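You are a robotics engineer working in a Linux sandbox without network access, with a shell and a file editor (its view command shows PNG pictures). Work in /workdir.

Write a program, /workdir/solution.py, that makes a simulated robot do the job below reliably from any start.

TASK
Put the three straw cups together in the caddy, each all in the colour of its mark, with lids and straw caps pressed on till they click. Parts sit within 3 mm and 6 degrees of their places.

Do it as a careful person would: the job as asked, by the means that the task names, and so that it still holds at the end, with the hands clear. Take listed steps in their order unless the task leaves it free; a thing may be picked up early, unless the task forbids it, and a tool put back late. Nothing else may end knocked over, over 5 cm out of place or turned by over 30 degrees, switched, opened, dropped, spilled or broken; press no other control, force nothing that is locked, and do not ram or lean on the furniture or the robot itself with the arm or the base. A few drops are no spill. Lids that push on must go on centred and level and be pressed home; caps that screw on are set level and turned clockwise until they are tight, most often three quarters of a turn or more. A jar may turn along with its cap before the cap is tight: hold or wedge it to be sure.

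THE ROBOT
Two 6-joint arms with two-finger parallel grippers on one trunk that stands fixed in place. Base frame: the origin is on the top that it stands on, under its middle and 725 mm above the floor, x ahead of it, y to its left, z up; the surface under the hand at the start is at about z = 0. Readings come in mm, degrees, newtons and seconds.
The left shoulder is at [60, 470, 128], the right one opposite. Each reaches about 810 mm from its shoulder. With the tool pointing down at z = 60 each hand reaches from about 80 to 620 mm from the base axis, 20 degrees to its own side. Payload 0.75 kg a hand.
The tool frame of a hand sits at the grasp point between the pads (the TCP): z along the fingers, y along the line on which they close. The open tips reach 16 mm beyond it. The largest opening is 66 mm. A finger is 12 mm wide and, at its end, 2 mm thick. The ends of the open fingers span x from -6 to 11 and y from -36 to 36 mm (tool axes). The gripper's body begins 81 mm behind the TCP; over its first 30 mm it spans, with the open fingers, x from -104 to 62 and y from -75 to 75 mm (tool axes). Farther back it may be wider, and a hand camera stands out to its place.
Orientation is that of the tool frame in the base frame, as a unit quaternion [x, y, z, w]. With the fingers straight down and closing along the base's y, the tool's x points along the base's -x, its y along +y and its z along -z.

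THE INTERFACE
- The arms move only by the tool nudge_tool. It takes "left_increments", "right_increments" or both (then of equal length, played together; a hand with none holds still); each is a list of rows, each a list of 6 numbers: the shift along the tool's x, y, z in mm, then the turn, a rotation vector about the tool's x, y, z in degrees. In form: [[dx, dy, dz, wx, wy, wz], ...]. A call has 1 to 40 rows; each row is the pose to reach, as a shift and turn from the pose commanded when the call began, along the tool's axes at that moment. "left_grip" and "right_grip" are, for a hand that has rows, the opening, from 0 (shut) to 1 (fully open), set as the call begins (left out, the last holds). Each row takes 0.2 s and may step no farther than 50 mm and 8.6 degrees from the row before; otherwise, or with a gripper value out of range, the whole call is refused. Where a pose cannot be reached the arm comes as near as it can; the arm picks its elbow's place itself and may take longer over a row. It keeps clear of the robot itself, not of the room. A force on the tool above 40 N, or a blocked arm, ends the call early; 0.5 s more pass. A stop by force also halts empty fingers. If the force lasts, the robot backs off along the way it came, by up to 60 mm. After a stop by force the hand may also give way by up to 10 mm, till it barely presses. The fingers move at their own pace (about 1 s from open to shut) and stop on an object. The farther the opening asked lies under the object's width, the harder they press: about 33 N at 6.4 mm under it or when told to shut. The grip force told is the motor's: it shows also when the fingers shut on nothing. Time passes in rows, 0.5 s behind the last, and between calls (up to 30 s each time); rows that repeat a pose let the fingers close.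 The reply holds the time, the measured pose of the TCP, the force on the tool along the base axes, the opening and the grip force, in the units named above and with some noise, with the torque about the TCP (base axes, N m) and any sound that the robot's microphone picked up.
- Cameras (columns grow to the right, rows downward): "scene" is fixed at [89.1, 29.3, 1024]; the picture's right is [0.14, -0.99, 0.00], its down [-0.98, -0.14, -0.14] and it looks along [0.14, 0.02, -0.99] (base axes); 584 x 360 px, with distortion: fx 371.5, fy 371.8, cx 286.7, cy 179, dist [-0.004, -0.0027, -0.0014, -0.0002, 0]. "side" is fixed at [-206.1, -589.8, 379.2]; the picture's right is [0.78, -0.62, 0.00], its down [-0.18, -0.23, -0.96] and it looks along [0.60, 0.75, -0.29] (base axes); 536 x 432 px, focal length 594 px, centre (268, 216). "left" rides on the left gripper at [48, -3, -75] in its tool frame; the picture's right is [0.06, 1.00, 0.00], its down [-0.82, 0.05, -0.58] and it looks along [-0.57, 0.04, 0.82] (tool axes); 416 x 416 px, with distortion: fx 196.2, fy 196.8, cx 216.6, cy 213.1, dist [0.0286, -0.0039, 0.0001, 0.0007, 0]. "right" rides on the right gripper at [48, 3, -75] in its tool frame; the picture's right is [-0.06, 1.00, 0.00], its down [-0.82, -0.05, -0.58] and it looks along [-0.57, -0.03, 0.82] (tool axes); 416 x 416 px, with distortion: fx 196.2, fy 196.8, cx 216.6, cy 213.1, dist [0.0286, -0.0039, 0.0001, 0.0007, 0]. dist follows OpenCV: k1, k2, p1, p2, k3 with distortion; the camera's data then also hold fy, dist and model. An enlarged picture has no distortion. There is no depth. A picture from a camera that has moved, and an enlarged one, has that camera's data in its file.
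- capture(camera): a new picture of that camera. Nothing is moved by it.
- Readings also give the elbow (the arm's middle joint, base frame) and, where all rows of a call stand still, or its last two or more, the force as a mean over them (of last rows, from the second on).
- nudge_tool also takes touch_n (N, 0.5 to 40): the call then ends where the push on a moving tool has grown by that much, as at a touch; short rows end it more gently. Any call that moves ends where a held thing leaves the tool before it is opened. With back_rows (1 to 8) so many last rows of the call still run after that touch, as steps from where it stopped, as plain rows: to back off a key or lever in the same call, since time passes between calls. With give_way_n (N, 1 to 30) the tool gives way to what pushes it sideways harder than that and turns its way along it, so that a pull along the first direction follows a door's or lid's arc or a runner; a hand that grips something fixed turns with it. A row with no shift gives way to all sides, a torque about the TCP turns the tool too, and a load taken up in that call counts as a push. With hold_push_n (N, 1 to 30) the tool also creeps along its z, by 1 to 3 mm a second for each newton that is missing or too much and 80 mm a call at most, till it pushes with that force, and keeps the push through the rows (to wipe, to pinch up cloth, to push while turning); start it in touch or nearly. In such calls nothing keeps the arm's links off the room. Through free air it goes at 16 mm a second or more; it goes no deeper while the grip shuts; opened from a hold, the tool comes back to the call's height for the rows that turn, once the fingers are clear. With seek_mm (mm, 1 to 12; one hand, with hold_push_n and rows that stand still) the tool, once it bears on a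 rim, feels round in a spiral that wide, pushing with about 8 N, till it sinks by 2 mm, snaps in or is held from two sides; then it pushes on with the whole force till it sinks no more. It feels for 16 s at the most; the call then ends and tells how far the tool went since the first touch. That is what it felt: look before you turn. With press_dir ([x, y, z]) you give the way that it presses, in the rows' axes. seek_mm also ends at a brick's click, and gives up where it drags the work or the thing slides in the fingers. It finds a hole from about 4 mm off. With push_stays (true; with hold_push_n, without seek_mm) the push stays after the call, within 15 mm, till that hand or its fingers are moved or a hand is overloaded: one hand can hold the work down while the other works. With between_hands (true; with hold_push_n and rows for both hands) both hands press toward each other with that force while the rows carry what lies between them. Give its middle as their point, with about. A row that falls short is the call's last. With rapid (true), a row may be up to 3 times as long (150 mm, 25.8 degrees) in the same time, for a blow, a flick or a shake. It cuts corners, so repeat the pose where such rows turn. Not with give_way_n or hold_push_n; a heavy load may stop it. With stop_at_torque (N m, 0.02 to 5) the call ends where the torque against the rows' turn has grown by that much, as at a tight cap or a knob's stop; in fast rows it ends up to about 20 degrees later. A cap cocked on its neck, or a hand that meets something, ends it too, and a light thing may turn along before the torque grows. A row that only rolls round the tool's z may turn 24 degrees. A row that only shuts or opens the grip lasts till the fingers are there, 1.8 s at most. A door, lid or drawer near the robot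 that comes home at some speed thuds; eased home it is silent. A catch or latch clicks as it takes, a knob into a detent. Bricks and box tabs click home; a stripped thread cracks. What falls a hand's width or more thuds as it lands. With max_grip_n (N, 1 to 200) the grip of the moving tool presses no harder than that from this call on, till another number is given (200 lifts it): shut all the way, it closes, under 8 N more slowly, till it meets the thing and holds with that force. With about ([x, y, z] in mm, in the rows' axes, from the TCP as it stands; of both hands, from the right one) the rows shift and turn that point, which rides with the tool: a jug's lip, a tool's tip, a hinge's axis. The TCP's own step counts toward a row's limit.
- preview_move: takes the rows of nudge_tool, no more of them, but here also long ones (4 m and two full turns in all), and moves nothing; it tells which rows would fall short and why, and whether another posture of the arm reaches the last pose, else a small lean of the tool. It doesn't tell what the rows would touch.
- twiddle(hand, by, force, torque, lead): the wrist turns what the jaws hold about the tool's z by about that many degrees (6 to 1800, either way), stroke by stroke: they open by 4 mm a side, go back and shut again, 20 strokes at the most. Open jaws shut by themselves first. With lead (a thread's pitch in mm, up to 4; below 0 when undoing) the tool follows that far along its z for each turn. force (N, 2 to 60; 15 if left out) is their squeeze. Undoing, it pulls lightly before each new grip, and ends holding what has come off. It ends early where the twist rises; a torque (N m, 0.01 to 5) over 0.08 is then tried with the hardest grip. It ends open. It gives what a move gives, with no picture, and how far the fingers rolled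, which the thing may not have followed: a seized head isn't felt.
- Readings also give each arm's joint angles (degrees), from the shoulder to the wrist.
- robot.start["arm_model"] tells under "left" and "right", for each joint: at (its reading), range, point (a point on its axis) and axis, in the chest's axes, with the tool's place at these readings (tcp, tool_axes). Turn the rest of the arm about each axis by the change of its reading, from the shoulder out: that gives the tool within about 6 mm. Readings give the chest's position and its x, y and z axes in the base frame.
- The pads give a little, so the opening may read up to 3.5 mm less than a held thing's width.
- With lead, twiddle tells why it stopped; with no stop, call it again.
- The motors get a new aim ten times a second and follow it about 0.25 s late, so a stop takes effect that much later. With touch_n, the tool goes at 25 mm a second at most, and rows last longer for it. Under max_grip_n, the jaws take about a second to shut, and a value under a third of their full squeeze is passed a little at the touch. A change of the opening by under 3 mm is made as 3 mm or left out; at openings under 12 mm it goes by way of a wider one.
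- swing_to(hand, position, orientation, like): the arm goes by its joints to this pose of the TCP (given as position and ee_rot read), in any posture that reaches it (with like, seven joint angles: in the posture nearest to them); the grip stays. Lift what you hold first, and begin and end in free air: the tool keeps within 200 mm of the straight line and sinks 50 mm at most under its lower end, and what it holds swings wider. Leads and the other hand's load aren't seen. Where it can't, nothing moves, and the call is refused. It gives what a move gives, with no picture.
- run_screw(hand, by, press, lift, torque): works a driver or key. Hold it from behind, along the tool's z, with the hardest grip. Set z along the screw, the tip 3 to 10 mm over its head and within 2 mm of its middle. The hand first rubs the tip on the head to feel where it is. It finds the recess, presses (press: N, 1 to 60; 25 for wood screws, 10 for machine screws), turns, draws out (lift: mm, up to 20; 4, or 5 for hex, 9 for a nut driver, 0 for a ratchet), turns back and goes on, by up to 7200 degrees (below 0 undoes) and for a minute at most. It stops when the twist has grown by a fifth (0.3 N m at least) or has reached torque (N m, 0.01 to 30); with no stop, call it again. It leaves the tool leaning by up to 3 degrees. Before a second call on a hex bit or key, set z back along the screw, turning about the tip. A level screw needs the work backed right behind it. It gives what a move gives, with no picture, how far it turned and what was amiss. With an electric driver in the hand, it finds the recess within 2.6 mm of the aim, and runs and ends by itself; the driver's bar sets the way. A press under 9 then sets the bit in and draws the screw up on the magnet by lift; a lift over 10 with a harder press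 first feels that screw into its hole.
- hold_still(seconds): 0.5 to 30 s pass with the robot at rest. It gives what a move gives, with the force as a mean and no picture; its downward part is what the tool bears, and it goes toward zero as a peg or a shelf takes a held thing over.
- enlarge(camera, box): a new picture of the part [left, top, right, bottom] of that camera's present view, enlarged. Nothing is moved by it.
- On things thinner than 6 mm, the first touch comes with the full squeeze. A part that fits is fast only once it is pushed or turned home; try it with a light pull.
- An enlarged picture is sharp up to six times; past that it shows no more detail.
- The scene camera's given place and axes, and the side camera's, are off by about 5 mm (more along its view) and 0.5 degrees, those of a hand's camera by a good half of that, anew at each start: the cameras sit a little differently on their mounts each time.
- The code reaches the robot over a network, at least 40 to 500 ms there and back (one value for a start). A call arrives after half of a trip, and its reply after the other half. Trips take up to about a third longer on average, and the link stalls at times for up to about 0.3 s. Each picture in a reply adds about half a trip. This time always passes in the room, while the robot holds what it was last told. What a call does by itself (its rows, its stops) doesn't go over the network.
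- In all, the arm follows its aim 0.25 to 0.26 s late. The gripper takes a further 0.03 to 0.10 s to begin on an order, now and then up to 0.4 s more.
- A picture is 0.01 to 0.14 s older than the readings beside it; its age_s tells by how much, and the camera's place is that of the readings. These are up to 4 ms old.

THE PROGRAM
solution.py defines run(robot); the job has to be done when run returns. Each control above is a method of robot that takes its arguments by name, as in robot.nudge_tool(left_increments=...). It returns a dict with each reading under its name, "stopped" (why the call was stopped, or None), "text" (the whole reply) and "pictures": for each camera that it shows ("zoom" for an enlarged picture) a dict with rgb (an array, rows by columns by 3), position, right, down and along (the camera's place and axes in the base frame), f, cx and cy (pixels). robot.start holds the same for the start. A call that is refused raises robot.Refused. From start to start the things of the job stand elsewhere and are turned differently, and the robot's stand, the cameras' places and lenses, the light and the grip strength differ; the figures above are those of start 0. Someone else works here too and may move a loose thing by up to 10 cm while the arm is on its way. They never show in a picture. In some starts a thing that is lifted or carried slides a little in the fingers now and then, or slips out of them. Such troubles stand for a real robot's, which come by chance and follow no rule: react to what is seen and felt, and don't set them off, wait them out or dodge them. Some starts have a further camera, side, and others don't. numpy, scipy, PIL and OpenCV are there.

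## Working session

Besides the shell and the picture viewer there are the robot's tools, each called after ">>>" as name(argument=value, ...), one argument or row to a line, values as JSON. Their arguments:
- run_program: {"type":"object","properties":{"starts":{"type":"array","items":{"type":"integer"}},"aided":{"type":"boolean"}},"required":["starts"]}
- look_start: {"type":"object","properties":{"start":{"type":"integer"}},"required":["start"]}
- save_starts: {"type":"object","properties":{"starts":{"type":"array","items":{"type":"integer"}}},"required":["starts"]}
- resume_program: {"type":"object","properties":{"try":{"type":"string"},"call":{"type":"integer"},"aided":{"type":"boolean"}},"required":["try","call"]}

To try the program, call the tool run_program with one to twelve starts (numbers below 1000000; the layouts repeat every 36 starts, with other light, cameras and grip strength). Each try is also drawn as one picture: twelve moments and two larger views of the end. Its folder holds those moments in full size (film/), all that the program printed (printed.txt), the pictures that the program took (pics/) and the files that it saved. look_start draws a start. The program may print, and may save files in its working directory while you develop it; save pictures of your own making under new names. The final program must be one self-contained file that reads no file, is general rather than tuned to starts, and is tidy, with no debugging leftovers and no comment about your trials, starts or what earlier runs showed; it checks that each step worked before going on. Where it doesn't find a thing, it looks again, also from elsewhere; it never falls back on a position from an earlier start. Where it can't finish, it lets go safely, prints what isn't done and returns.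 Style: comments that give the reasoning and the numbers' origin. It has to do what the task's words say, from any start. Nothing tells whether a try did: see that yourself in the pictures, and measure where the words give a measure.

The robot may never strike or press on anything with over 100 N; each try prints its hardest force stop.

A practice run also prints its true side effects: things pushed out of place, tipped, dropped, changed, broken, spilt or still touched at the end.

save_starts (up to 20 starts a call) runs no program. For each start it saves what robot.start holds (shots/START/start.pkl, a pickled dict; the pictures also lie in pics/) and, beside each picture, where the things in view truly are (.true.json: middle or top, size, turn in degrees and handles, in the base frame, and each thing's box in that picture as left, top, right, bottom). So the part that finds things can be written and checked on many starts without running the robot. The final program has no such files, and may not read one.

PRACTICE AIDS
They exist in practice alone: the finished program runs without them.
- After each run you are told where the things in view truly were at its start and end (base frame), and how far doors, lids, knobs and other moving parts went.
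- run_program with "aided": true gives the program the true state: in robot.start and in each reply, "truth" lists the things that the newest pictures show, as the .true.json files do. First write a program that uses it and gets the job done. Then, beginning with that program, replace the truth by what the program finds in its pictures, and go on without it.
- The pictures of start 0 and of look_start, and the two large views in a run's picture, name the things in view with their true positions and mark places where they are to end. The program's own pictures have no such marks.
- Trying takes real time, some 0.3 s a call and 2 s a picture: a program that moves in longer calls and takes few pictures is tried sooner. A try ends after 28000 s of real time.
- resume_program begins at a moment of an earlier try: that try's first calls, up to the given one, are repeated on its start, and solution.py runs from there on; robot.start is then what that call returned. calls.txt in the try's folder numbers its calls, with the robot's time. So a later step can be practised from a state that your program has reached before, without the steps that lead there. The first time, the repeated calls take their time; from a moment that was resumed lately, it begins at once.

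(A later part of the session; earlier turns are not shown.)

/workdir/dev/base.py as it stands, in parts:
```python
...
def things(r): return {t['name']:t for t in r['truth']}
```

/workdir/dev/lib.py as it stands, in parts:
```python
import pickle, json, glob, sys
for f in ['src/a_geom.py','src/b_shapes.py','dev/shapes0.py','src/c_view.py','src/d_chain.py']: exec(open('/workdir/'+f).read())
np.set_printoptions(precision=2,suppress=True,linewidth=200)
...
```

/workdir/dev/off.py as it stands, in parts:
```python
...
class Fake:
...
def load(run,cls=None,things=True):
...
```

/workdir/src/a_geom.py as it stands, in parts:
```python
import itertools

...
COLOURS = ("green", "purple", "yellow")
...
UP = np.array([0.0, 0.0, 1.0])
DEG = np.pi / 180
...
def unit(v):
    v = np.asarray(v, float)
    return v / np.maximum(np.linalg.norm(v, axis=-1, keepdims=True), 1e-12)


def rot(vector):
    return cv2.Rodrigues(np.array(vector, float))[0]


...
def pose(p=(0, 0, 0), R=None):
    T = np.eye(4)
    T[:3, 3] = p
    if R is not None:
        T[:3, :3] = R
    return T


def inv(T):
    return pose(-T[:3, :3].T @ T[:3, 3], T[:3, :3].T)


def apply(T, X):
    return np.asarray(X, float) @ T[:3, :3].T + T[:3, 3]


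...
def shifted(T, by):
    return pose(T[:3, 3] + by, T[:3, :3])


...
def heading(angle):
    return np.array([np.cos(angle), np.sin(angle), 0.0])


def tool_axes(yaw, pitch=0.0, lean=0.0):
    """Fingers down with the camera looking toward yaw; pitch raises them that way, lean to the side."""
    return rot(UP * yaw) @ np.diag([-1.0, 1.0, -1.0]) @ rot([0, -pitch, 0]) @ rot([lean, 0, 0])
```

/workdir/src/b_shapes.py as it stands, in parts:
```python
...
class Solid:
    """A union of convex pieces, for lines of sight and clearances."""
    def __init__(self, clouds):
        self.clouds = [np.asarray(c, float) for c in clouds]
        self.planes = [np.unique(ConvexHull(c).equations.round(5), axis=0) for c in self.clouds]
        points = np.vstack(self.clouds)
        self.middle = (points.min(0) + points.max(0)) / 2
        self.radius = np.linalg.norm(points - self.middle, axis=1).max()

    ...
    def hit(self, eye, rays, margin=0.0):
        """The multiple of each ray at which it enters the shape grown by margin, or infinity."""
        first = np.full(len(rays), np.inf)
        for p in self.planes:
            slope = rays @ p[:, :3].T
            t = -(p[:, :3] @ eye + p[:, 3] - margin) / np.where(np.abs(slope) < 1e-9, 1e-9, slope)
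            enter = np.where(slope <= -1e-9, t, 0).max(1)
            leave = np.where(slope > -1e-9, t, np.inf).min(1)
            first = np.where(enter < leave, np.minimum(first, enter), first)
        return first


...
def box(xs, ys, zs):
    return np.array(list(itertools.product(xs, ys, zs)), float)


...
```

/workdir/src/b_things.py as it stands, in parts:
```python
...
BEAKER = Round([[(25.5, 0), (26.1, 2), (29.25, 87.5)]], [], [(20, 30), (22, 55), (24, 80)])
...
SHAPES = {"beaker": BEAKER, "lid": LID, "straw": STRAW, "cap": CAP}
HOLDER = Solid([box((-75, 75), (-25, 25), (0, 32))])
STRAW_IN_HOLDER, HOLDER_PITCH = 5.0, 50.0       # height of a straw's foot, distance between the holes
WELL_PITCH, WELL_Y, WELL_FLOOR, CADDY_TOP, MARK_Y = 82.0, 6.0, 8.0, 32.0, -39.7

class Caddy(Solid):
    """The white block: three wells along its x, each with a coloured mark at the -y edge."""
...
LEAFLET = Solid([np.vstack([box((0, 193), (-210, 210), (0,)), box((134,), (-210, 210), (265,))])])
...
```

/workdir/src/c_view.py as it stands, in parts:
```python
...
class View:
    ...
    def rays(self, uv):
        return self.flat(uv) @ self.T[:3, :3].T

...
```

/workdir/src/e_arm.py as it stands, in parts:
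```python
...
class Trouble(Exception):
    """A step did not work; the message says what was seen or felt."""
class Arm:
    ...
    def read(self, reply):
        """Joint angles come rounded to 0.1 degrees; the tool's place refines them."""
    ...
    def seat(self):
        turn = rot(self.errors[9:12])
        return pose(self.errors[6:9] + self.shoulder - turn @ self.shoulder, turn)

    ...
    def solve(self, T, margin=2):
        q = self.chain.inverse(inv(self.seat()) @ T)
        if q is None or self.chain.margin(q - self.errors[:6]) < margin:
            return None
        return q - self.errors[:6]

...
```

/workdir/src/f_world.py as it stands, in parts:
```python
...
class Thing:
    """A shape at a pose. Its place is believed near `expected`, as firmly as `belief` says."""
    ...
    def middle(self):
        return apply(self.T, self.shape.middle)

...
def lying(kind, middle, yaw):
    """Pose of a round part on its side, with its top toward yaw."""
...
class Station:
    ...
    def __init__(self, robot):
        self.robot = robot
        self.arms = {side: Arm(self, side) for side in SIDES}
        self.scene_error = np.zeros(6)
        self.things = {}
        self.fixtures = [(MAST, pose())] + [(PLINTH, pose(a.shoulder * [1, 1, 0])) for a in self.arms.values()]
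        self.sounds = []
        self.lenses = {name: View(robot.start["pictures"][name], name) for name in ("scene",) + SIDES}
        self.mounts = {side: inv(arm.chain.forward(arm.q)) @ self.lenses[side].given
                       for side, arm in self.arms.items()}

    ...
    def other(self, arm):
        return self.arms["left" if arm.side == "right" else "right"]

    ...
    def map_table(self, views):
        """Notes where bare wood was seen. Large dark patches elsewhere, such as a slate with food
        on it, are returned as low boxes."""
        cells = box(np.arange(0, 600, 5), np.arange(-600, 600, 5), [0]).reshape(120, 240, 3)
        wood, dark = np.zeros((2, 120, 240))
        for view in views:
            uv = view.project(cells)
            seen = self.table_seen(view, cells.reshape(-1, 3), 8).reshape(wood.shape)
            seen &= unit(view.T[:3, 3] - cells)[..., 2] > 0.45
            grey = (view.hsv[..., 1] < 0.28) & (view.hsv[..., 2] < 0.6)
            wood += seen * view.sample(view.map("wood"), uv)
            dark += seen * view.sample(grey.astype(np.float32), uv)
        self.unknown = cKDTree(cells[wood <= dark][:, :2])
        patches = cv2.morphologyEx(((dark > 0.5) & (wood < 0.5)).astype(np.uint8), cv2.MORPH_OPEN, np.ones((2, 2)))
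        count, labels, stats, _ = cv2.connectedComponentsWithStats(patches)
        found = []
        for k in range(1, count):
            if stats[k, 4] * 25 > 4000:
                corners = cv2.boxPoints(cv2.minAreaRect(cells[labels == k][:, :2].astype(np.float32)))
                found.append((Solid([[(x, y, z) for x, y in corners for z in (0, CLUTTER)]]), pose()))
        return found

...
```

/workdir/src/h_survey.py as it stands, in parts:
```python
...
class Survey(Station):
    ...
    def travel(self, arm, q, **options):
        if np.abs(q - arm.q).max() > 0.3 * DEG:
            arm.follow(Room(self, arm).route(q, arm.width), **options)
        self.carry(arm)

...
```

View /workdir/dev/m.png

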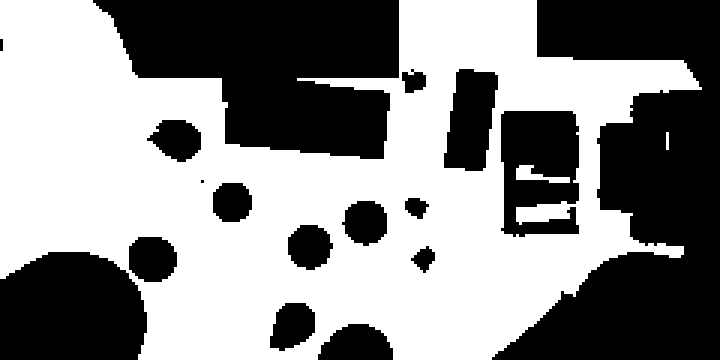

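```bash
cd /workdir && python3 - <<'EOF'
def sub(f,a,b,cnt=1):
    s=open(f).read(); assert a in s,(f,a); open(f,'w').write(s.replace(a,b,cnt))
sub('src/b_shapes.py','''        first = np.full(len(rays), np.inf)
        for p in self.planes:
            slope = rays @ p[:, :3].T
''','''        first = np.full(len(rays), np.inf)
        near = np.linalg.norm(np.cross(unit(rays), self.middle - eye), axis=1) < self.radius + 2 * margin
        for p in self.planes if near.any() else ():
            slope = rays[near] @ p[:, :3].T
''')
sub('src/b_shapes.py','first = np.where(enter < leave, np.minimum(first, enter), first)','first[near] = np.where(enter < leave, np.minimum(first[near], enter), first[near])')
sub('src/f_world.py','''        count, labels, stats, _ = cv2.connectedComponentsWithStats(patches)
''','''        patches = cv2.morphologyEx(patches, cv2.MORPH_CLOSE, np.ones((9, 9)))       # across the food
        count, labels, stats, _ = cv2.connectedComponentsWithStats(patches)
''')
sub('src/b_things.py','''WELL_PITCH, WELL_Y''','''BEAKER_FLOOR = 2.0
WELL_PITCH, WELL_Y''')
EOF
cat > src/g_plan.py <<'EOF'


# ---------------------------------------------------------------- clearances and paths

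def skin(shape):
    """Points all over a shape, close enough that no part of the hand slips between them."""
    if not hasattr(shape, "skin"):
        spacing = 5.0 if shape.radius < 80 else 8.0 if shape.radius < 140 else 18.0
        points = []
        for cloud in shape.clouds:
            for a, b, c in cloud[ConvexHull(cloud).simplices]:
                n = int(max(np.linalg.norm(b - a), np.linalg.norm(c - a), np.linalg.norm(c - b)) / spacing) + 2
                u, v = np.triu_indices(n + 1)
                points.append(a + np.outer(u / n, b - a) + np.outer(1 - v / n, c - a))
        points = np.vstack(points)
        shape.skin = points[np.unique(np.round(points / spacing), axis=0, return_index=True)[1]]
    return shape.skin


class Room:
    """Everything that one arm has to keep clear of, as points."""

    def __init__(self, station, arm, without=(), other_arm=True, extra=()):
        self.arm, self.floor = arm, station.floor
        bodies = [(t.shape, t.T) for t in station.things.values() if t not in without and t is not arm.held]
        bodies += station.fixtures + (station.other(arm).bodies() if other_arm else []) + list(extra)
        self.points = np.vstack([apply(T, skin(shape)) for shape, T in bodies])
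        self.tree = cKDTree(self.points)

    def distance(self, shape, T, far=40.0):
        near = self.tree.query_ball_point(apply(T, shape.middle), shape.radius + far)
        if not near:
            return far
        X = apply(inv(T), self.points[near])
        X = X[np.all((X > shape.corners.min(0) - far) & (X < shape.corners.max(0) + far), axis=1)]
        return min(far, shape.distance(X).min()) if len(X) else far

    def clearance(self, q, width, carrying=False):
        """The least distance of the hand and forearm from anything. Only on a journey do the table
        under the fingers and the held part count; at work the fingertips may come within 1 mm of it."""
        bodies = self.arm.bodies(q, width)[:4]
        if carrying and self.arm.held:
            bodies.append((self.arm.held.shape, bodies[2][1] @ self.arm.in_hand))
        lowest = [apply(T, shape.corners)[:, 2].min() - self.floor for shape, T in bodies]
        least = min(lowest + [40.0]) if carrying or min(lowest) < 1 else min(lowest[2:] + [40.0])
        for shape, T in bodies:
            if least > -15:
                least = min(least, self.distance(shape, T))
        return least

    def detours(self, start, goal):
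        """Corners of joint paths: direct, with the shoulder raised to pass over things, or at random."""
        yield [start, goal]
        lift, fold = np.array([0, -1, 0, 0, 0, 0]) * DEG, np.array([0, -1, 0.6, 0, 0, 0]) * DEG
        for k in (8, 16, 26, 38):
            yield [start, (start + goal) / 2 + k * lift, goal]
            yield [start, start + k * lift, goal + k * lift, goal]
            yield [start, start + k * fold, goal + k * fold, goal]
        chance = np.random.default_rng(0)
        for _ in range(60):
            offsets = chance.normal(size=(2, 6)) * [8, 10, 14, 10, 14, 0] * DEG + 14 * lift
            yield [start, start + offsets[0], goal + offsets[1], goal]

    def route(self, goal, width):
        """Joint places from here to goal."""
        arm, start = self.arm, self.arm.q
        ends = self.clearance(start, width, True), self.clearance(goal, width, True)
        best = None
        for corners in self.detours(start, goal):
            if min(arm.chain.margin(q) for q in corners[1:]) < 0.5:
                continue
            path = []
            for a, b in zip(corners, corners[1:]):
                swept = max(np.abs(b - a) @ [650, 650, 450, 250, 250, 120] / 45, np.abs(b - a).max() / (7 * DEG))
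                n = int(swept) + 2
                path += [a + (b - a) * (k + 1) / n for k in range(n)]
            # A swinging arm strays by a centimetre or two, so 28 mm are wanted except near the ends.
            spare = np.inf
            for k, q in enumerate(path):
                wanted = min(28, ends[0] - 2 + 3 * k, ends[1] - 2 + 3 * (len(path) - 1 - k))
                spare = min(spare, self.clearance(q, width, True) - wanted)
                if best is not None and spare < best[0]:
                    break
            if spare >= 0:
                return path
            if best is None or spare > best[0]:
                best = spare, path
        if best is None or best[0] < -10:
            raise Trouble(f"no free way for the {arm.side} arm")
        return best[1]


# ---------------------------------------------------------------- grasps

Handling = collections.namedtuple("Handling", "width opening force entry")
Hold = collections.namedtuple("Hold", "cost arm grasp spin")
# Width where it is gripped, opening to pass over it, grip force, and its way from first touch to its seat.
HANDLING = {"beaker": Handling(58.3, 66, 14, CADDY_TOP - WELL_FLOOR), "lid": Handling(18, 34, 200, 9),
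            "straw": Handling(8, 26, 16, 97.5), "cap": Handling(17, 31, 200, 10)}
STANDOFF = 40.0     # the hand goes to and from a part along its fingers for this far
HOVER = 14.0        # a part is first looked at this far above its first touch


def grasps(kind):
    """(cost, tool pose in the part's axes). The fingers close across the part's axis and are pitched
    against it with the camera toward the foot, since the wrist cannot roll the camera to the top."""
    def grasp(pitch, height, x, z):
        R = tool_axes(0, pitch * DEG)
        return pose(UP * height - R @ [x, 0, z], R)

    def on_stub(pitch, foot):
        """With the lowest corner of the fingertips 1 mm above a shoulder at that height."""
        sine = np.sin(pitch * DEG)
        return grasp(pitch, foot + 1 + (6.5 - 4 * sine) * sine, 4 * sine, 16)

    if kind == "beaker":
        return [(abs(p - 15) / 100, grasp(p, 80 - p / 15, 0, 6)) for p in (0, 15, 30, 45, 60, 80)]
    if kind == "lid":
        return [(p / 100, on_stub(p, 12)) for p in (0, 15, 30, 42, 52)]
    if kind == "straw":     # under the collar where the fingers can get there, else above it
        return ([(abs(p - 65) / 100, grasp(p, 113, 0, 10)) for p in (55, 65, 80)]
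                + [(0.5, on_stub(p, 130)) for p in (0, 20, 40)])
    # A cap is taken so deep that the fingertips end 2 mm over the table when it lies on its side.
    lying_down = [(abs(p - 80) / 100, grasp(p, 10, 0, 16 - (6.5 - 6.5 * abs(np.cos(p * DEG))) / abs(np.sin(p * DEG))))
                  for p in (90, 80, 70, 105, 120, -90, -70, -55)]
    return lying_down + [(0.3, grasp(p, 10, 0, 9)) for p in (0, 25, 45)]


GRASPS = {kind: grasps(kind) for kind in SHAPES}
SPINS = np.arange(0, 360, 12) * DEG


def spun(T, spin):
    """A round part's pose turned about its axis; at 0 its x points down, or ahead if it stands."""
    z = T[:3, 2]
    x = -UP if abs(z[2]) < 0.7 else heading(0)
    x = unit(x - z * (x @ z))
    return pose(T[:3, 3], np.c_[x, np.cross(z, x), z] @ rot(UP * spin))


def best_hold(room, kind, T, grasp, lift):
    """The best way to have a part at T in this grasp, with room to come and go; or None."""
    arm, opening, ranked = room.arm, HANDLING[kind].opening, []
    for spin in SPINS:
        tool = spun(T, spin) @ grasp
        if tool[2, 2] > 0.2:
            continue
        qs = []
        for way in (tool, tool @ pose(-STANDOFF * UP), shifted(tool, UP * lift)):
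            qs.append(arm.solve(way, 3))
            if qs[-1] is None or np.abs(qs[-1] - qs[0]).max() > 35 * DEG:
                break
        else:
            # Near a joint's end or the outstretched arm there is no room left for corrections.
            margin = min(min(arm.chain.margin(q), q[2] / DEG - 20) for q in qs)
            ranked.append((5 / np.clip(margin, 2, 30), spin, qs))
    best = None
    for cost, spin, qs in sorted(ranked, key=lambda r: r[0]):
        if best and cost + 10 / 30 > best.cost:
            break
        free = room.clearance(qs[0], opening)
        if free > 2.5:
            free = min(free, room.clearance(qs[1], opening), room.clearance(qs[2], opening))
        if free > 2.5 and (best is None or cost + 10 / min(free, 30) < best.cost):
            best = Hold(cost + 10 / min(free, 30), arm, grasp, spin)
    return best
EOF
python3 - <<'EOF'
def sub(f,a,b,cnt=1):
    s=open(f).read(); assert a in s,(f,a); open(f,'w').write(s.replace(a,b,cnt))
sub('/workdir/src/a_geom.py','import itertools','import collections\nimport itertools')
sub('/workdir/src/b_shapes.py','''        points = np.vstack(self.clouds)
        self.middle = (points.min(0) + points.max(0)) / 2
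        self.radius = np.linalg.norm(points - self.middle, axis=1).max()''','''        self.corners = np.vstack(self.clouds)
        self.middle = (self.corners.min(0) + self.corners.max(0)) / 2
        self.radius = np.linalg.norm(self.corners - self.middle, axis=1).max()''')
sub('/workdir/src/f_world.py','''        self.sounds = []
''','''        self.floor = 0.0        # the hands stay above this
        self.sounds = []
''')
EOF
cat > src/i_planner.py <<'EOF'


# ---------------------------------------------------------------- choosing how to move a part

BASES = {"lid": "beaker", "straw": "lid", "cap": "straw"}
# A seated part's foot along the axis of the part that takes it.
SEATS = {"lid": BEAKER.length - 9, "straw": BEAKER_FLOOR - (BEAKER.length - 9), "cap": 130.0}


class Planner(Survey):
    """Chooses arm, grasp and, where one grasp will not do, a place to set a part down on the way."""

    def base(self, part):
        return self.things.get(f"{part.colour} {BASES[part.kind]}" if part.kind in BASES else "caddy")

    def planned_seat(self, kind, colour):
        caddy = self.things["caddy"]
        if kind == "beaker":
            return caddy.T @ pose([(caddy.shape.marks.index(colour) - 1) * WELL_PITCH, WELL_Y, WELL_FLOOR])
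        return shifted(self.planned_seat(BASES[kind], colour), UP * SEATS[kind])

    def cup(self, part):
        """The parts of its own cup, which the grasps are made to clear."""
        return [t for t in self.things.values() if t.colour == part.colour and (t.done or t is part)]

    def holds(self, part, T, lift, **room):
        """All ways to have the part at T, by arm and grasp."""
        found = {}
        for side, arm in self.arms.items():
            space = Room(self, arm, other_arm=False, **room)
            for k, (cost, grasp) in enumerate(GRASPS[part.kind]):
                hold = best_hold(space, part.kind, T, grasp, lift)
                if hold:
                    found[side, k] = hold._replace(cost=hold.cost + cost)
        return found

    @staticmethod
    def pairing(picks, places):
        """The cheapest grasp that serves at both ends: (cost, the hold to pick with), or None."""
        both = [(picks[key].cost + places[key].cost, picks[key]) for key in picks if key in places]
        return min(both, key=lambda pair: pair[0], default=None)

    def lift(self, part):
        """How far to raise a part before it can travel."""
        return 58.0 if part.in_holder else 35.0

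    def ends(self, part, finished=False):
        """Holds where the part is and at its seat; finished: as it will be when its turn comes."""
        without, extra, own = [part], [], self.cup(part)
        if finished:
            earlier = [t for t in self.things.values() if t.kind in BASES.values()]
            without, own = without + earlier, earlier + [part]
            extra = [(t.shape, self.planned_seat(t.kind, t.colour), t.colour) for t in earlier]
        picks = self.holds(part, part.T, self.lift(part), without=without, extra=[e[:2] for e in extra])
        places = self.holds(part, self.planned_seat(part.kind, part.colour), HANDLING[part.kind].entry + HOVER,
                            without=own, extra=[e[:2] for e in extra if e[2] != part.colour])
        return picks, places

    def free_spots(self, part):
        """Places on bare wood that both arms reach, those with most room around them first."""
        spots = box(np.arange(120, 440, 30), np.arange(-270, 271, 30), [0])
        room = Room(self, self.arms["left"], [part], other_arm=False)
        free = cKDTree(room.points[:, :2]).query(spots[:, :2])[0]
        bare = self.unknown.query(spots[:, :2])[0]
        caddy = self.things["caddy"]
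        free = np.minimum(free, caddy.shape.distance(apply(inv(caddy.T), spots + 10 * UP)) - 40)
        score = np.minimum(free, 90) - 0.15 * np.linalg.norm(spots - [240, 0, 0], axis=1)
        chosen = []
        for k in np.argsort(-score):
            if min(free[k], bare[k] + 10) > 45 and all(np.linalg.norm(spots[k] - p) > 50 for p in chosen):
                chosen.append(spots[k])
        return chosen

    def stopover(self, part, picks, places, finished=False):
        """(cost, hold, pose) for setting the part down where it can be taken on to its seat; or None."""
        best = None
        for count, spot in enumerate(self.free_spots(part)[:8]):
            if best and count >= 2:
                break
            standing = part.kind in ("beaker", "lid")
            for T in [pose(spot)] if standing else [lying(part.kind, spot, a * DEG) for a in range(0, 360, 45)]:
                there = self.holds(part, T, 35, without=[part])
                first, second = self.pairing(picks, there), self.pairing(there, places)
                if first and second and (best is None or first[0] + second[0] < best[0]):
                    best = first[0] + second[0], first[1], T
        return best
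EOF
cat > dev/t17.py <<'EOF'
exec(open('/workdir/dev/off.py').read())
LAY=pickle.load(open('/workdir/dev/layouts.pkl','rb'))
def layout(s,cls=Planner):
    start=pickle.load(open(f'/workdir/shots/{s}/start.pkl','rb')); st=cls(Fake(start))
    th,L,C,l=LAY[s]
    for n,(kind,colour,T) in th.items():
        st.things[n]=Thing(kind,colour,Caddy(COLOURS) if kind=='caddy' else HOLDER if kind=='holder' else SHAPES[kind],T)
    L=[T for T in L if T[1,3]<-330]+([pose([l['centre'][0]-96,l['centre'][1],0],rot(UP*(l['yaw']+90)*DEG))] if l else [T for T in L if T[1,3]>-330])
    st.fixtures+=[(LEAFLET,T) for T in L]+[(Solid(c),pose()) for c in C if -520<c[0][:,1].mean()<-200 and c[0][:,0].mean()>200]
    st.unknown=cKDTree([[1e4,1e4]])
    return st
def pitch(h): return round(np.arctan2(h.grasp[0,2],-h.grasp[2,2])/DEG)
if __name__=='__main__':
  for s in range(int(sys.argv[1]),int(sys.argv[2])):
    st=layout(s); t0=time.time(); out=[]
    for kind in SHAPES:
        for c in COLOURS:
            p=st.things[f'{c} {kind}']
            picks,places=st.ends(p); b=st.pairing(picks,places)
            out.append(f'{b[1].arm.side[0]}{pitch(b[1])}:{b[0]:.1f}' if b else f'--({len(picks)},{len(places)})')
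            p.T=st.planned_seat(kind,c); p.done=True
        out.append('|')
    print(s,*out,round(time.time()-t0),flush=True)
EOF
(python3 dev/t17.py 0 18 > /tmp/a.txt & python3 dev/t17.py 18 36 > /tmp/b.txt; wait); cat /tmp/a.txt /tmp/b.txt
```

```text
0 l15:1.0 l15:1.0 l15:1.1 | l0:1.0 r30:1.6 l0:1.0 | l65:1.5 l65:1.1 r65:1.0 | l-90:4.6 l80:1.0 --(0,17) | 6
1 l15:1.0 r15:1.0 r45:1.6 | r15:1.5 r15:1.3 r0:1.0 | r65:1.1 r65:1.0 r65:1.0 | r90:1.8 r90:4.8 r80:1.0 | 6
2 l15:1.0 l30:1.8 r15:1.0 | r15:1.4 r0:1.0 l42:2.2 | r65:1.1 r65:1.0 r65:1.0 | r80:1.3 --(0,17) r70:1.5 | 5
3 l15:1.0 l15:1.1 r45:1.7 | l0:1.0 l15:1.3 r0:1.0 | r65:1.1 r65:1.0 r65:1.0 | --(1,17) --(0,17) --(0,16) | 6
4 l15:1.0 l15:1.0 l15:1.3 | l0:1.0 l0:1.0 r15:1.3 | l65:1.3 l65:1.3 r65:1.0 | l80:1.0 --(1,16) r80:1.1 | 5
5 l15:1.0 l15:1.0 l15:1.0 | l0:1.1 l0:1.0 l0:1.0 | l65:1.3 l65:1.0 l65:1.0 | l80:1.0 --(2,16) r80:1.5 | 6
6 l15:1.2 l15:1.0 l15:1.0 | r15:1.3 l0:1.0 l0:1.0 | r65:1.1 r65:1.0 l65:1.0 | --(2,16) l80:1.7 r80:2.1 | 6
7 l15:1.0 l15:1.1 l30:1.7 | l0:1.0 l15:1.3 l30:1.6 | r65:1.2 r65:1.0 r65:1.0 | r-90:5.3 l-90:6.3 --(0,17) | 6
8 l15:1.0 l15:1.1 l15:1.2 | l0:1.0 l0:1.0 r0:1.0 | r65:1.2 r65:1.0 r65:1.0 | r90:2.0 --(0,17) r80:1.5 | 6
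9 l15:1.0 l15:1.0 l15:1.1 | l0:1.0 l0:1.0 l15:1.4 | r65:1.9 l65:1.1 r65:1.0 | r80:1.3 r70:1.7 r80:1.0 | 6
10 l15:1.0 l15:1.1 l15:1.1 | l0:1.0 l0:1.0 l15:1.3 | r65:1.4 r65:1.0 r65:1.0 | l90:1.3 l80:1.3 r-55:5.6 | 6
11 l15:1.0 l15:1.0 l15:1.1 | l0:1.0 l0:1.0 l0:1.1 | l65:1.4 l65:1.0 r65:1.0 | --(0,16) l80:1.2 l80:1.0 | 6
12 r30:1.3 l15:1.1 l15:1.0 | l30:1.7 r0:1.1 l0:1.2 | r65:1.1 r65:1.0 l65:1.1 | r80:1.2 l70:2.5 l80:1.0 | 6
13 l15:1.0 l15:1.2 r30:1.3 | r0:1.0 r0:1.0 r0:1.3 | r65:1.2 r65:1.0 r65:1.0 | r80:1.6 r80:1.2 r80:1.5 | 6
14 l15:1.0 r45:2.0 r15:1.0 | l15:1.4 r0:1.0 r30:1.9 | r65:1.2 r65:1.0 r65:1.0 | r80:1.3 r70:1.4 r70:1.6 | 5
15 l15:1.0 l15:1.0 l15:1.0 | l0:1.0 l15:1.3 l0:1.1 | l65:1.5 l65:1.1 r65:1.0 | r-55:6.8 l90:4.2 r90:3.0 | 6
16 l15:1.0 l15:1.0 l15:1.1 | l0:1.0 r15:1.3 l15:1.3 | r65:1.3 r65:1.0 r65:1.0 | r80:1.6 --(0,17) r90:1.8 | 6
17 l15:1.0 l15:1.2 r45:1.7 | l0:1.0 l15:1.3 r0:1.1 | r65:1.2 r65:1.0 r65:1.0 | r80:1.2 --(0,16) r90:1.4 | 5
18 l15:1.0 r15:1.0 r45:1.6 | l0:1.0 r15:1.3 r0:1.0 | r65:1.1 r65:1.0 r65:1.0 | r80:1.4 r80:1.3 r80:1.0 | 6
19 l15:1.0 l15:1.0 l15:1.1 | l0:1.0 l15:1.3 l0:1.2 | l65:1.3 r65:1.1 r65:1.0 | --(2,16) --(0,17) --(0,17) | 6
20 l15:1.0 l15:1.0 l15:1.0 | l0:1.2 l0:1.1 l0:1.0 | r65:1.1 l65:1.1 l65:1.0 | r70:2.8 l-90:5.4 r80:1.6 | 5
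21 l15:1.0 l15:1.0 l15:1.1 | l0:1.0 l0:1.0 l0:1.2 | l65:1.3 r65:1.0 r65:1.0 | r90:3.8 l80:1.1 l-90:5.0 | 6
22 l15:1.0 r15:1.0 r80:4.2 | r0:1.0 r0:1.0 r0:1.1 | r55:1.4 r65:1.0 r65:1.0 | r-90:5.2 r80:1.0 --(0,16) | 6
23 l15:1.0 l15:1.0 l15:1.0 | r0:1.1 l0:1.0 l0:1.0 | r65:1.1 l65:1.1 r65:1.3 | l90:2.6 l90:1.7 l90:2.8 | 6
24 l15:1.0 l15:1.0 l15:1.1 | l0:1.0 l0:1.1 l15:1.7 | l55:1.4 r65:1.1 r65:1.0 | l80:1.0 --(1,17) r70:3.4 | 6
25 l15:1.0 l15:1.1 l30:1.7 | l30:2.1 l15:1.3 r0:1.1 | r65:1.2 r65:1.0 r65:1.0 | r90:1.4 r90:1.5 r-90:5.0 | 6
26 l15:1.0 l15:1.1 l30:1.7 | l0:1.0 r0:1.2 l30:1.6 | r65:1.1 r65:1.0 r65:1.0 | --(0,17) r90:1.7 r80:1.0 | 6
27 l15:1.0 l15:1.0 l15:1.0 | l0:1.0 l0:1.0 l0:1.0 | l65:1.2 l65:1.1 r65:1.0 | r80:2.1 --(1,16) l90:1.5 | 6
28 l15:1.0 l15:1.1 l15:1.1 | l0:1.3 r15:1.3 l15:1.3 | r65:1.3 r65:1.0 r65:1.0 | --(0,16) l80:1.0 --(2,17) | 6
29 l15:1.0 l15:1.1 l30:1.7 | l0:1.0 r0:1.0 r0:1.0 | r65:1.1 r65:1.0 r65:1.0 | r-90:5.1 --(0,17) r80:1.2 | 7
30 l15:1.0 l30:1.8 r45:1.7 | r0:1.1 r0:1.0 r0:1.1 | r65:1.2 r65:1.3 r65:1.0 | r80:1.3 r70:3.6 r80:1.0 | 6
31 l15:1.0 r15:1.0 r15:1.2 | r0:1.1 r0:1.0 r15:1.7 | r65:1.1 r65:1.0 r65:1.0 | r90:3.2 r80:1.0 r80:1.0 | 6
32 l15:1.0 l15:1.1 r45:1.7 | r15:1.3 r0:1.0 l30:1.8 | r65:1.1 r65:1.0 r65:1.0 | r80:1.3 l80:1.3 r70:2.3 | 6
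33 l15:1.0 l30:1.7 r30:2.1 | l15:1.3 r0:1.0 r0:1.0 | r65:1.1 r65:1.1 r65:1.0 | --(0,16) r80:1.0 r90:3.7 | 6
34 l30:1.4 r15:1.0 r15:1.0 | r15:1.3 r0:1.5 r0:1.0 | r65:1.3 r65:1.1 r65:1.0 | r90:1.9 r90:1.4 r80:1.0 | 6
35 l15:1.0 l30:1.7 r30:1.5 | l15:1.3 r0:1.0 r0:1.2 | r65:1.1 r65:1.0 r65:1.0 | r80:1.0 r80:1.0 --(0,16) | 5
```

```bash
cd /workdir && cat > dev/t18.py <<'EOF'
src=open('/workdir/dev/t17.py').read(); exec(src[:src.index("if __name__")])
for s in range(int(sys.argv[1]),int(sys.argv[2])):
    st=layout(s); t0=time.time()
    for c in COLOURS:
        p=st.things[f'{c} cap']
        picks,places=st.ends(p,True); b=st.pairing(picks,places)
        if b and b[0]<2.5: continue
        out=[]
        saved={n:t.T for n,t in st.things.items()}
        for kind in ('beaker','lid','straw'):
            now=st.holds(p,p.T,35,without=[p])
            h=min(now.values(),key=lambda h:h.cost) if now else None
            out.append(f'{h.arm.side[0]}{pitch(h)}:{h.cost:.1f}' if h else '--')
            for cc in COLOURS: st.things[f'{cc} {kind}'].T=st.planned_seat(kind,cc)
        for n,T in saved.items(): st.things[n].T=T
        near=sorted((round(t.shape.distance(apply(inv(t.T),p.middle))),n) for n,t in list(st.things.items())+[(f'fix{k}',Thing('x',None,*f)) for k,f in enumerate(st.fixtures)] if t is not p)[:2]
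        print(s,c,p.middle[:2].round(),round(np.arctan2(p.T[1,2],p.T[0,2])/DEG),b and round(b[0],1),out,near,flush=True)
EOF
(python3 dev/t18.py 0 18 > /tmp/a.txt & python3 dev/t18.py 18 36 > /tmp/b.txt; wait); cat /tmp/a.txt /tmp/b.txt
```

```text
0 green [217. -53.] 46 4.6 ['r90:0.6', 'r105:0.8', 'r105:0.8'] [(40, 'caddy'), (76, 'green lid')]
0 yellow [408.   4.] 172 None ['l80:0.7', 'l90:1.0', 'l90:1.8'] [(47, 'caddy'), (97, 'fix4')]
1 purple [ 313. -291.] 88 4.8 ['r120:2.9', 'r120:2.9', 'r120:2.9'] [(36, 'holder'), (57, 'green straw')]
2 purple [467. -78.] 2 None ['r-90:2.5', 'r-90:2.5', 'r-90:3.3'] [(40, 'caddy'), (45, 'fix3')]
3 green [ 365. -226.] -179 None ['r120:3.2', 'r120:3.2', 'r120:3.2'] [(39, 'holder'), (57, 'caddy')]
3 purple [435. -45.] 61 None ['r90:3.6', '--', '--'] [(30, 'yellow cap'), (43, 'caddy')]
3 yellow [444. -90.] 70 None ['r90:1.1', '--', '--'] [(25, 'purple cap'), (54, 'caddy')]
4 purple [ 421. -208.] 100 None ['r120:3.4', 'r120:3.4', 'r120:3.4'] [(34, 'holder'), (57, 'green straw')]
5 purple [ 81. -21.] 152 None ['r120:1.3', 'r120:1.3', 'r120:1.3'] [(33, 'fix0'), (73, 'green lid')]
6 green [ 534. -183.] 34 None ['r120:1.3', 'r120:1.3', 'r120:1.3'] [(70, 'fix4'), (98, 'fix3')]
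7 green [ 569. -278.] 110 5.3 ['r120:1.2', 'r120:1.2', 'r120:1.2'] [(74, 'fix3'), (159, 'fix4')]
7 purple [270.  -9.] -35 6.3 ['l120:1.4', 'l120:1.4', 'l120:1.4'] [(35, 'caddy'), (82, 'green lid')]
7 yellow [455.  -2.] 142 None ['--', '--', '--'] [(42, 'fix3'), (52, 'caddy')]
8 purple [474. -44.] 56 None ['r105:1.5', '--', '--'] [(34, 'green cap'), (38, 'fix3')]
10 yellow [265. 165.] -85 5.6 ['l80:0.8', 'l120:1.6', 'l120:1.6'] [(49, 'caddy'), (59, 'yellow lid')]
11 green [396. -71.] -142 None ['r-90:5.3', '--', '--'] [(41, 'holder'), (46, 'caddy')]
12 purple [89. 62.] -44 2.5 ['l70:1.9', 'l70:1.9', 'l70:1.9'] [(59, 'fix0'), (93, 'green beaker')]
15 green [443.  46.] -88 6.8 ['l90:1.5', 'r-55:4.0', 'r-55:4.0'] [(45, 'caddy'), (55, 'fix4')]
15 purple [297. -45.] -8 4.2 ['r80:0.8', 'r105:1.1', 'r105:1.1'] [(50, 'caddy'), (59, 'yellow cap')]
15 yellow [243.  -3.] 42 3.0 ['l80:0.6', 'r105:0.8', 'r105:0.8'] [(49, 'purple cap'), (60, 'caddy')]
16 purple [ 313. -294.] -138 None ['--', '--', '--'] [(36, 'fix4'), (100, 'holder')]
17 purple [ 195. -254.] -105 None ['--', '--', '--'] [(34, 'holder'), (56, 'purple straw')]
19 green [306. 253.] -158 None ['l105:0.9', 'l120:1.3', 'l120:1.3'] [(47, 'yellow lid'), (59, 'caddy')]
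19 purple [ 552. -203.] -61 None ['--', '--', '--'] [(34, 'fix4'), (82, 'fix3')]
19 yellow [378. -92.] -158 None ['r105:2.2', '--', '--'] [(36, 'caddy'), (59, 'holder')]
20 green [ 449. -115.] -144 2.8 ['--', '--', '--'] [(39, 'holder'), (64, 'fix4')]
20 purple [304.  93.] 38 5.4 ['l80:0.8', 'l105:1.3', 'l105:0.9'] [(43, 'green lid'), (60, 'caddy')]
21 green [432. -29.] -13 3.8 ['r90:1.0', 'r-90:2.5', 'r90:3.0'] [(41, 'caddy'), (73, 'yellow cap')]
21 yellow [462.  48.] -13 5.1 ['l105:0.9', 'l105:0.9', 'l105:0.9'] [(48, 'fix4'), (73, 'green cap')]
22 green [436. -76.] 152 5.2 ['r80:1.0', 'r105:1.0', 'r105:1.0'] [(52, 'caddy'), (67, 'fix4')]
22 yellow [ 248. -158.] 82 None ['r105:1.4', '--', '--'] [(42, 'caddy'), (60, 'green lid')]
23 green [468.  50.] -45 2.6 ['l105:0.9', 'l105:0.9', 'l105:0.9'] [(43, 'fix3'), (68, 'yellow cap')]
23 yellow [454. 132.] 33 2.8 ['l105:1.7', 'l105:1.1', 'l105:1.1'] [(53, 'fix3'), (58, 'green cap')]
24 purple [345. -97.] 102 None ['r90:0.9', 'r90:0.9', 'r90:1.6'] [(37, 'holder'), (42, 'caddy')]
24 yellow [ 415. -104.] -141 3.4 ['r-90:2.7', '--', '--'] [(50, 'caddy'), (58, 'purple cap')]
25 yellow [468. -61.] 144 5.0 ['r80:0.9', 'r90:1.1', 'r90:1.7'] [(56, 'green lid'), (62, 'caddy')]
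26 green [482. -94.] 5 None ['r105:1.3', 'r-90:3.5', 'r-90:3.5'] [(27, 'fix4'), (59, 'caddy')]
27 purple [471.   3.] -56 None ['l105:1.2', 'l105:1.5', 'l105:1.6'] [(37, 'fix4'), (79, 'caddy')]
28 green [462.  29.] -79 None ['l105:1.1', '--', '--'] [(47, 'fix3'), (63, 'caddy')]
28 yellow [463. -79.] 77 None ['r105:1.1', 'r120:1.4', 'r120:1.5'] [(44, 'fix3'), (57, 'caddy')]
29 green [462. -70.] -7 5.1 ['r105:0.8', 'r105:1.0', 'r105:1.0'] [(45, 'fix4'), (91, 'caddy')]
29 purple [ 280. -178.] 49 None ['r90:2.5', 'r90:2.5', 'r90:2.5'] [(39, 'caddy'), (65, 'holder')]
30 purple [ 377. -393.] 155 3.6 ['r-55:3.1', 'r-55:3.1', 'r-55:3.1'] [(37, 'fix5'), (96, 'green cap')]
31 green [ 252. -207.] 74 3.2 ['r90:1.0', 'r105:1.0', 'r105:1.0'] [(53, 'caddy'), (69, 'green lid')]
33 green [451. -13.] 165 None ['--', '--', '--'] [(47, 'caddy'), (55, 'fix3')]
33 yellow [ 412. -256.] 66 3.7 ['r90:1.3', 'r105:1.7', 'r105:1.7'] [(40, 'caddy'), (51, 'purple cap')]
35 yellow [ 72. -37.] 77 None ['--', '--', '--'] [(31, 'fix0'), (62, 'yellow lid')]
```

```bash
cd /workdir && python3 - <<'EOF'
def sub(f,a,b,cnt=1):
    s=open(f).read(); assert a in s,(f,a); open(f,'w').write(s.replace(a,b,cnt))
sub('src/g_plan.py','''    return lying_down + [(0.3, grasp(p, 10, 0, 9)) for p in (0, 25, 45)]''','''    # Out of a tight corner it can also be fetched by its two ends, though not be put on that way.
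    by_ends = [(0.3, pose(UP * 10, rot([s * 90 * DEG, 0, 0])) @ pose(-13 * UP)) for s in (1, -1)]
    return lying_down + by_ends + [(0.3, grasp(p, 10, 0, 9)) for p in (0, 25, 45)]''')
sub('src/g_plan.py','"cap": Handling(17, 31, 200, 10)','"cap": Handling(18.5, 32, 200, 10)')
sub('src/i_planner.py','''        return picks, places

''','''        return picks, {key: hold for key, hold in places.items() if abs(hold.grasp[2, 1]) < 0.5}

''')
EOF
(python3 dev/t18.py 0 18 > /tmp/a.txt & python3 dev/t18.py 18 36 > /tmp/b.txt; wait); cat /tmp/a.txt /tmp/b.txt | cut -c1-100
```

```text
0 green [217. -53.] 46 4.6 ['r90:0.6', 'r105:0.8', 'r105:0.8'] [(40, 'caddy'), (76, 'green lid')]
0 yellow [408.   4.] 172 None ['l80:0.7', 'l90:1.0', 'l90:1.8'] [(47, 'caddy'), (97, 'fix4')]
1 purple [ 313. -291.] 88 None ['r180:0.9', 'r180:1.1', 'r180:1.1'] [(36, 'holder'), (57, 'green str
2 purple [467. -78.] 2 None ['r180:2.0', 'r-90:2.5', 'r-90:3.3'] [(40, 'caddy'), (45, 'fix3')]
3 green [ 365. -226.] -179 None ['r180:1.0', 'r180:2.3', 'r120:3.5'] [(39, 'holder'), (57, 'caddy')]
3 purple [435. -45.] 61 None ['r180:1.6', 'r180:1.7', 'r180:1.7'] [(30, 'yellow cap'), (43, 'caddy')
3 yellow [444. -90.] 70 None ['r90:1.1', 'r180:1.6', 'r180:1.6'] [(25, 'purple cap'), (54, 'caddy')]
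4 purple [ 421. -208.] 100 None ['r180:1.1', 'r180:1.1', 'r180:1.1'] [(34, 'holder'), (57, 'green st
5 purple [ 81. -21.] 152 None ['r120:1.3', 'r120:1.3', 'r120:1.3'] [(33, 'fix0'), (73, 'green lid')]
6 green [ 534. -183.] 34 None ['r120:1.3', 'r120:1.3', 'r120:1.3'] [(70, 'fix4'), (98, 'fix3')]
7 green [ 569. -278.] 110 5.3 ['r180:1.2', 'r180:1.2', 'r180:1.2'] [(74, 'fix3'), (159, 'fix4')]
7 purple [270.  -9.] -35 6.4 ['l120:1.4', 'l120:1.4', 'l120:1.4'] [(35, 'caddy'), (82, 'green lid')]
7 yellow [455.  -2.] 142 None ['r180:4.0', '--', '--'] [(42, 'fix3'), (52, 'caddy')]
8 purple [474. -44.] 56 None ['r180:1.6', 'r180:3.8', 'r180:4.3'] [(34, 'green cap'), (38, 'fix3')]
10 yellow [265. 165.] -85 5.6 ['l180:0.8', 'l180:0.8', 'l180:0.8'] [(49, 'caddy'), (59, 'yellow lid'
11 green [396. -71.] -142 None ['r180:2.6', '--', '--'] [(41, 'holder'), (46, 'caddy')]
12 purple [89. 62.] -44 2.5 ['l180:1.3', 'l180:0.8', 'l180:0.8'] [(59, 'fix0'), (93, 'green beaker')
15 green [443.  46.] -88 7.1 ['l180:1.0', 'l180:1.4', 'l180:3.3'] [(45, 'caddy'), (55, 'fix4')]
15 purple [297. -45.] -8 4.2 ['r80:0.8', 'r180:0.8', 'r180:0.9'] [(50, 'caddy'), (59, 'yellow cap')]
15 yellow [243.  -3.] 42 3.0 ['l80:0.6', 'r105:0.8', 'r105:0.8'] [(49, 'purple cap'), (60, 'caddy')]
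16 purple [ 313. -294.] -138 None ['r180:1.3', 'r180:1.3', 'r180:1.2'] [(36, 'fix4'), (100, 'holder'
17 purple [ 195. -254.] -105 None ['r180:0.9', 'r180:0.9', 'r180:0.9'] [(34, 'holder'), (56, 'purple
19 green [306. 253.] -158 None ['l105:0.9', 'l180:1.0', 'l180:0.9'] [(47, 'yellow lid'), (59, 'caddy
19 purple [ 552. -203.] -61 None ['r180:2.8', 'r180:2.8', 'r180:2.8'] [(34, 'fix4'), (82, 'fix3')]
19 yellow [378. -92.] -158 None ['r180:1.0', 'r180:1.1', 'r180:1.1'] [(36, 'caddy'), (59, 'holder')]
20 green [ 449. -115.] -144 2.8 ['r180:0.8', 'r180:0.8', 'r180:0.8'] [(39, 'holder'), (64, 'fix4')]
20 purple [304.  93.] 38 5.4 ['l80:0.8', 'l105:1.3', 'l105:0.9'] [(43, 'green lid'), (60, 'caddy')]
21 green [432. -29.] -13 3.8 ['r90:1.0', 'l180:2.0', 'l180:2.0'] [(41, 'caddy'), (73, 'yellow cap')]
21 yellow [462.  48.] -13 5.1 ['l105:0.9', 'l105:0.9', 'l105:0.9'] [(48, 'fix4'), (73, 'green cap')]
22 green [436. -76.] 152 5.2 ['r80:1.0', 'r105:1.0', 'r105:1.0'] [(52, 'caddy'), (67, 'fix4')]
22 yellow [ 248. -158.] 82 None ['r180:0.9', 'r180:0.9', 'r180:0.8'] [(42, 'caddy'), (60, 'green lid
23 green [468.  50.] -45 2.6 ['l105:0.9', 'l105:0.9', 'l105:0.9'] [(43, 'fix3'), (68, 'yellow cap')]
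23 yellow [454. 132.] 33 2.8 ['l180:1.2', 'l105:1.1', 'l105:1.1'] [(53, 'fix3'), (58, 'green cap')]
24 purple [345. -97.] 102 None ['r90:0.9', 'r90:0.9', 'r90:1.6'] [(37, 'holder'), (42, 'caddy')]
24 yellow [ 415. -104.] -141 3.4 ['r180:0.8', 'r180:0.8', 'r180:0.9'] [(50, 'caddy'), (58, 'purple c
25 yellow [468. -61.] 144 5.0 ['r80:0.9', 'r90:1.1', 'r180:1.3'] [(56, 'green lid'), (62, 'caddy')]
26 green [482. -94.] 5 None ['r105:1.3', 'r-90:3.5', 'r-90:3.5'] [(27, 'fix4'), (59, 'caddy')]
27 purple [471.   3.] -56 None ['r180:1.2', 'l105:1.5', 'l105:1.6'] [(37, 'fix4'), (79, 'caddy')]
28 green [462.  29.] -79 None ['l180:1.0', 'l180:1.9', 'l180:2.8'] [(47, 'fix3'), (63, 'caddy')]
28 yellow [463. -79.] 77 None ['r180:0.9', 'r180:1.3', 'r180:1.3'] [(44, 'fix3'), (57, 'caddy')]
29 green [462. -70.] -7 5.1 ['r105:0.8', 'r105:1.0', 'r105:1.0'] [(45, 'fix4'), (91, 'caddy')]
29 purple [ 280. -178.] 49 None ['r180:2.5', 'r90:2.5', 'r90:2.5'] [(39, 'caddy'), (65, 'holder')]
30 purple [ 377. -393.] 155 4.0 ['r180:1.1', 'r180:1.1', 'r180:1.1'] [(37, 'fix5'), (96, 'green cap'
31 green [ 252. -207.] 74 3.2 ['r180:0.8', 'r180:0.8', 'r180:0.8'] [(53, 'caddy'), (69, 'green lid')
33 green [451. -13.] 165 None ['r180:1.8', 'l180:2.7', 'l180:2.7'] [(47, 'caddy'), (55, 'fix3')]
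33 yellow [ 412. -256.] 66 3.7 ['r180:1.1', 'r180:1.1', 'r180:1.1'] [(40, 'caddy'), (51, 'purple cap
35 yellow [ 72. -37.] 77 None ['r180:1.0', 'r180:1.0', 'r180:1.0'] [(31, 'fix0'), (62, 'yellow lid')
```

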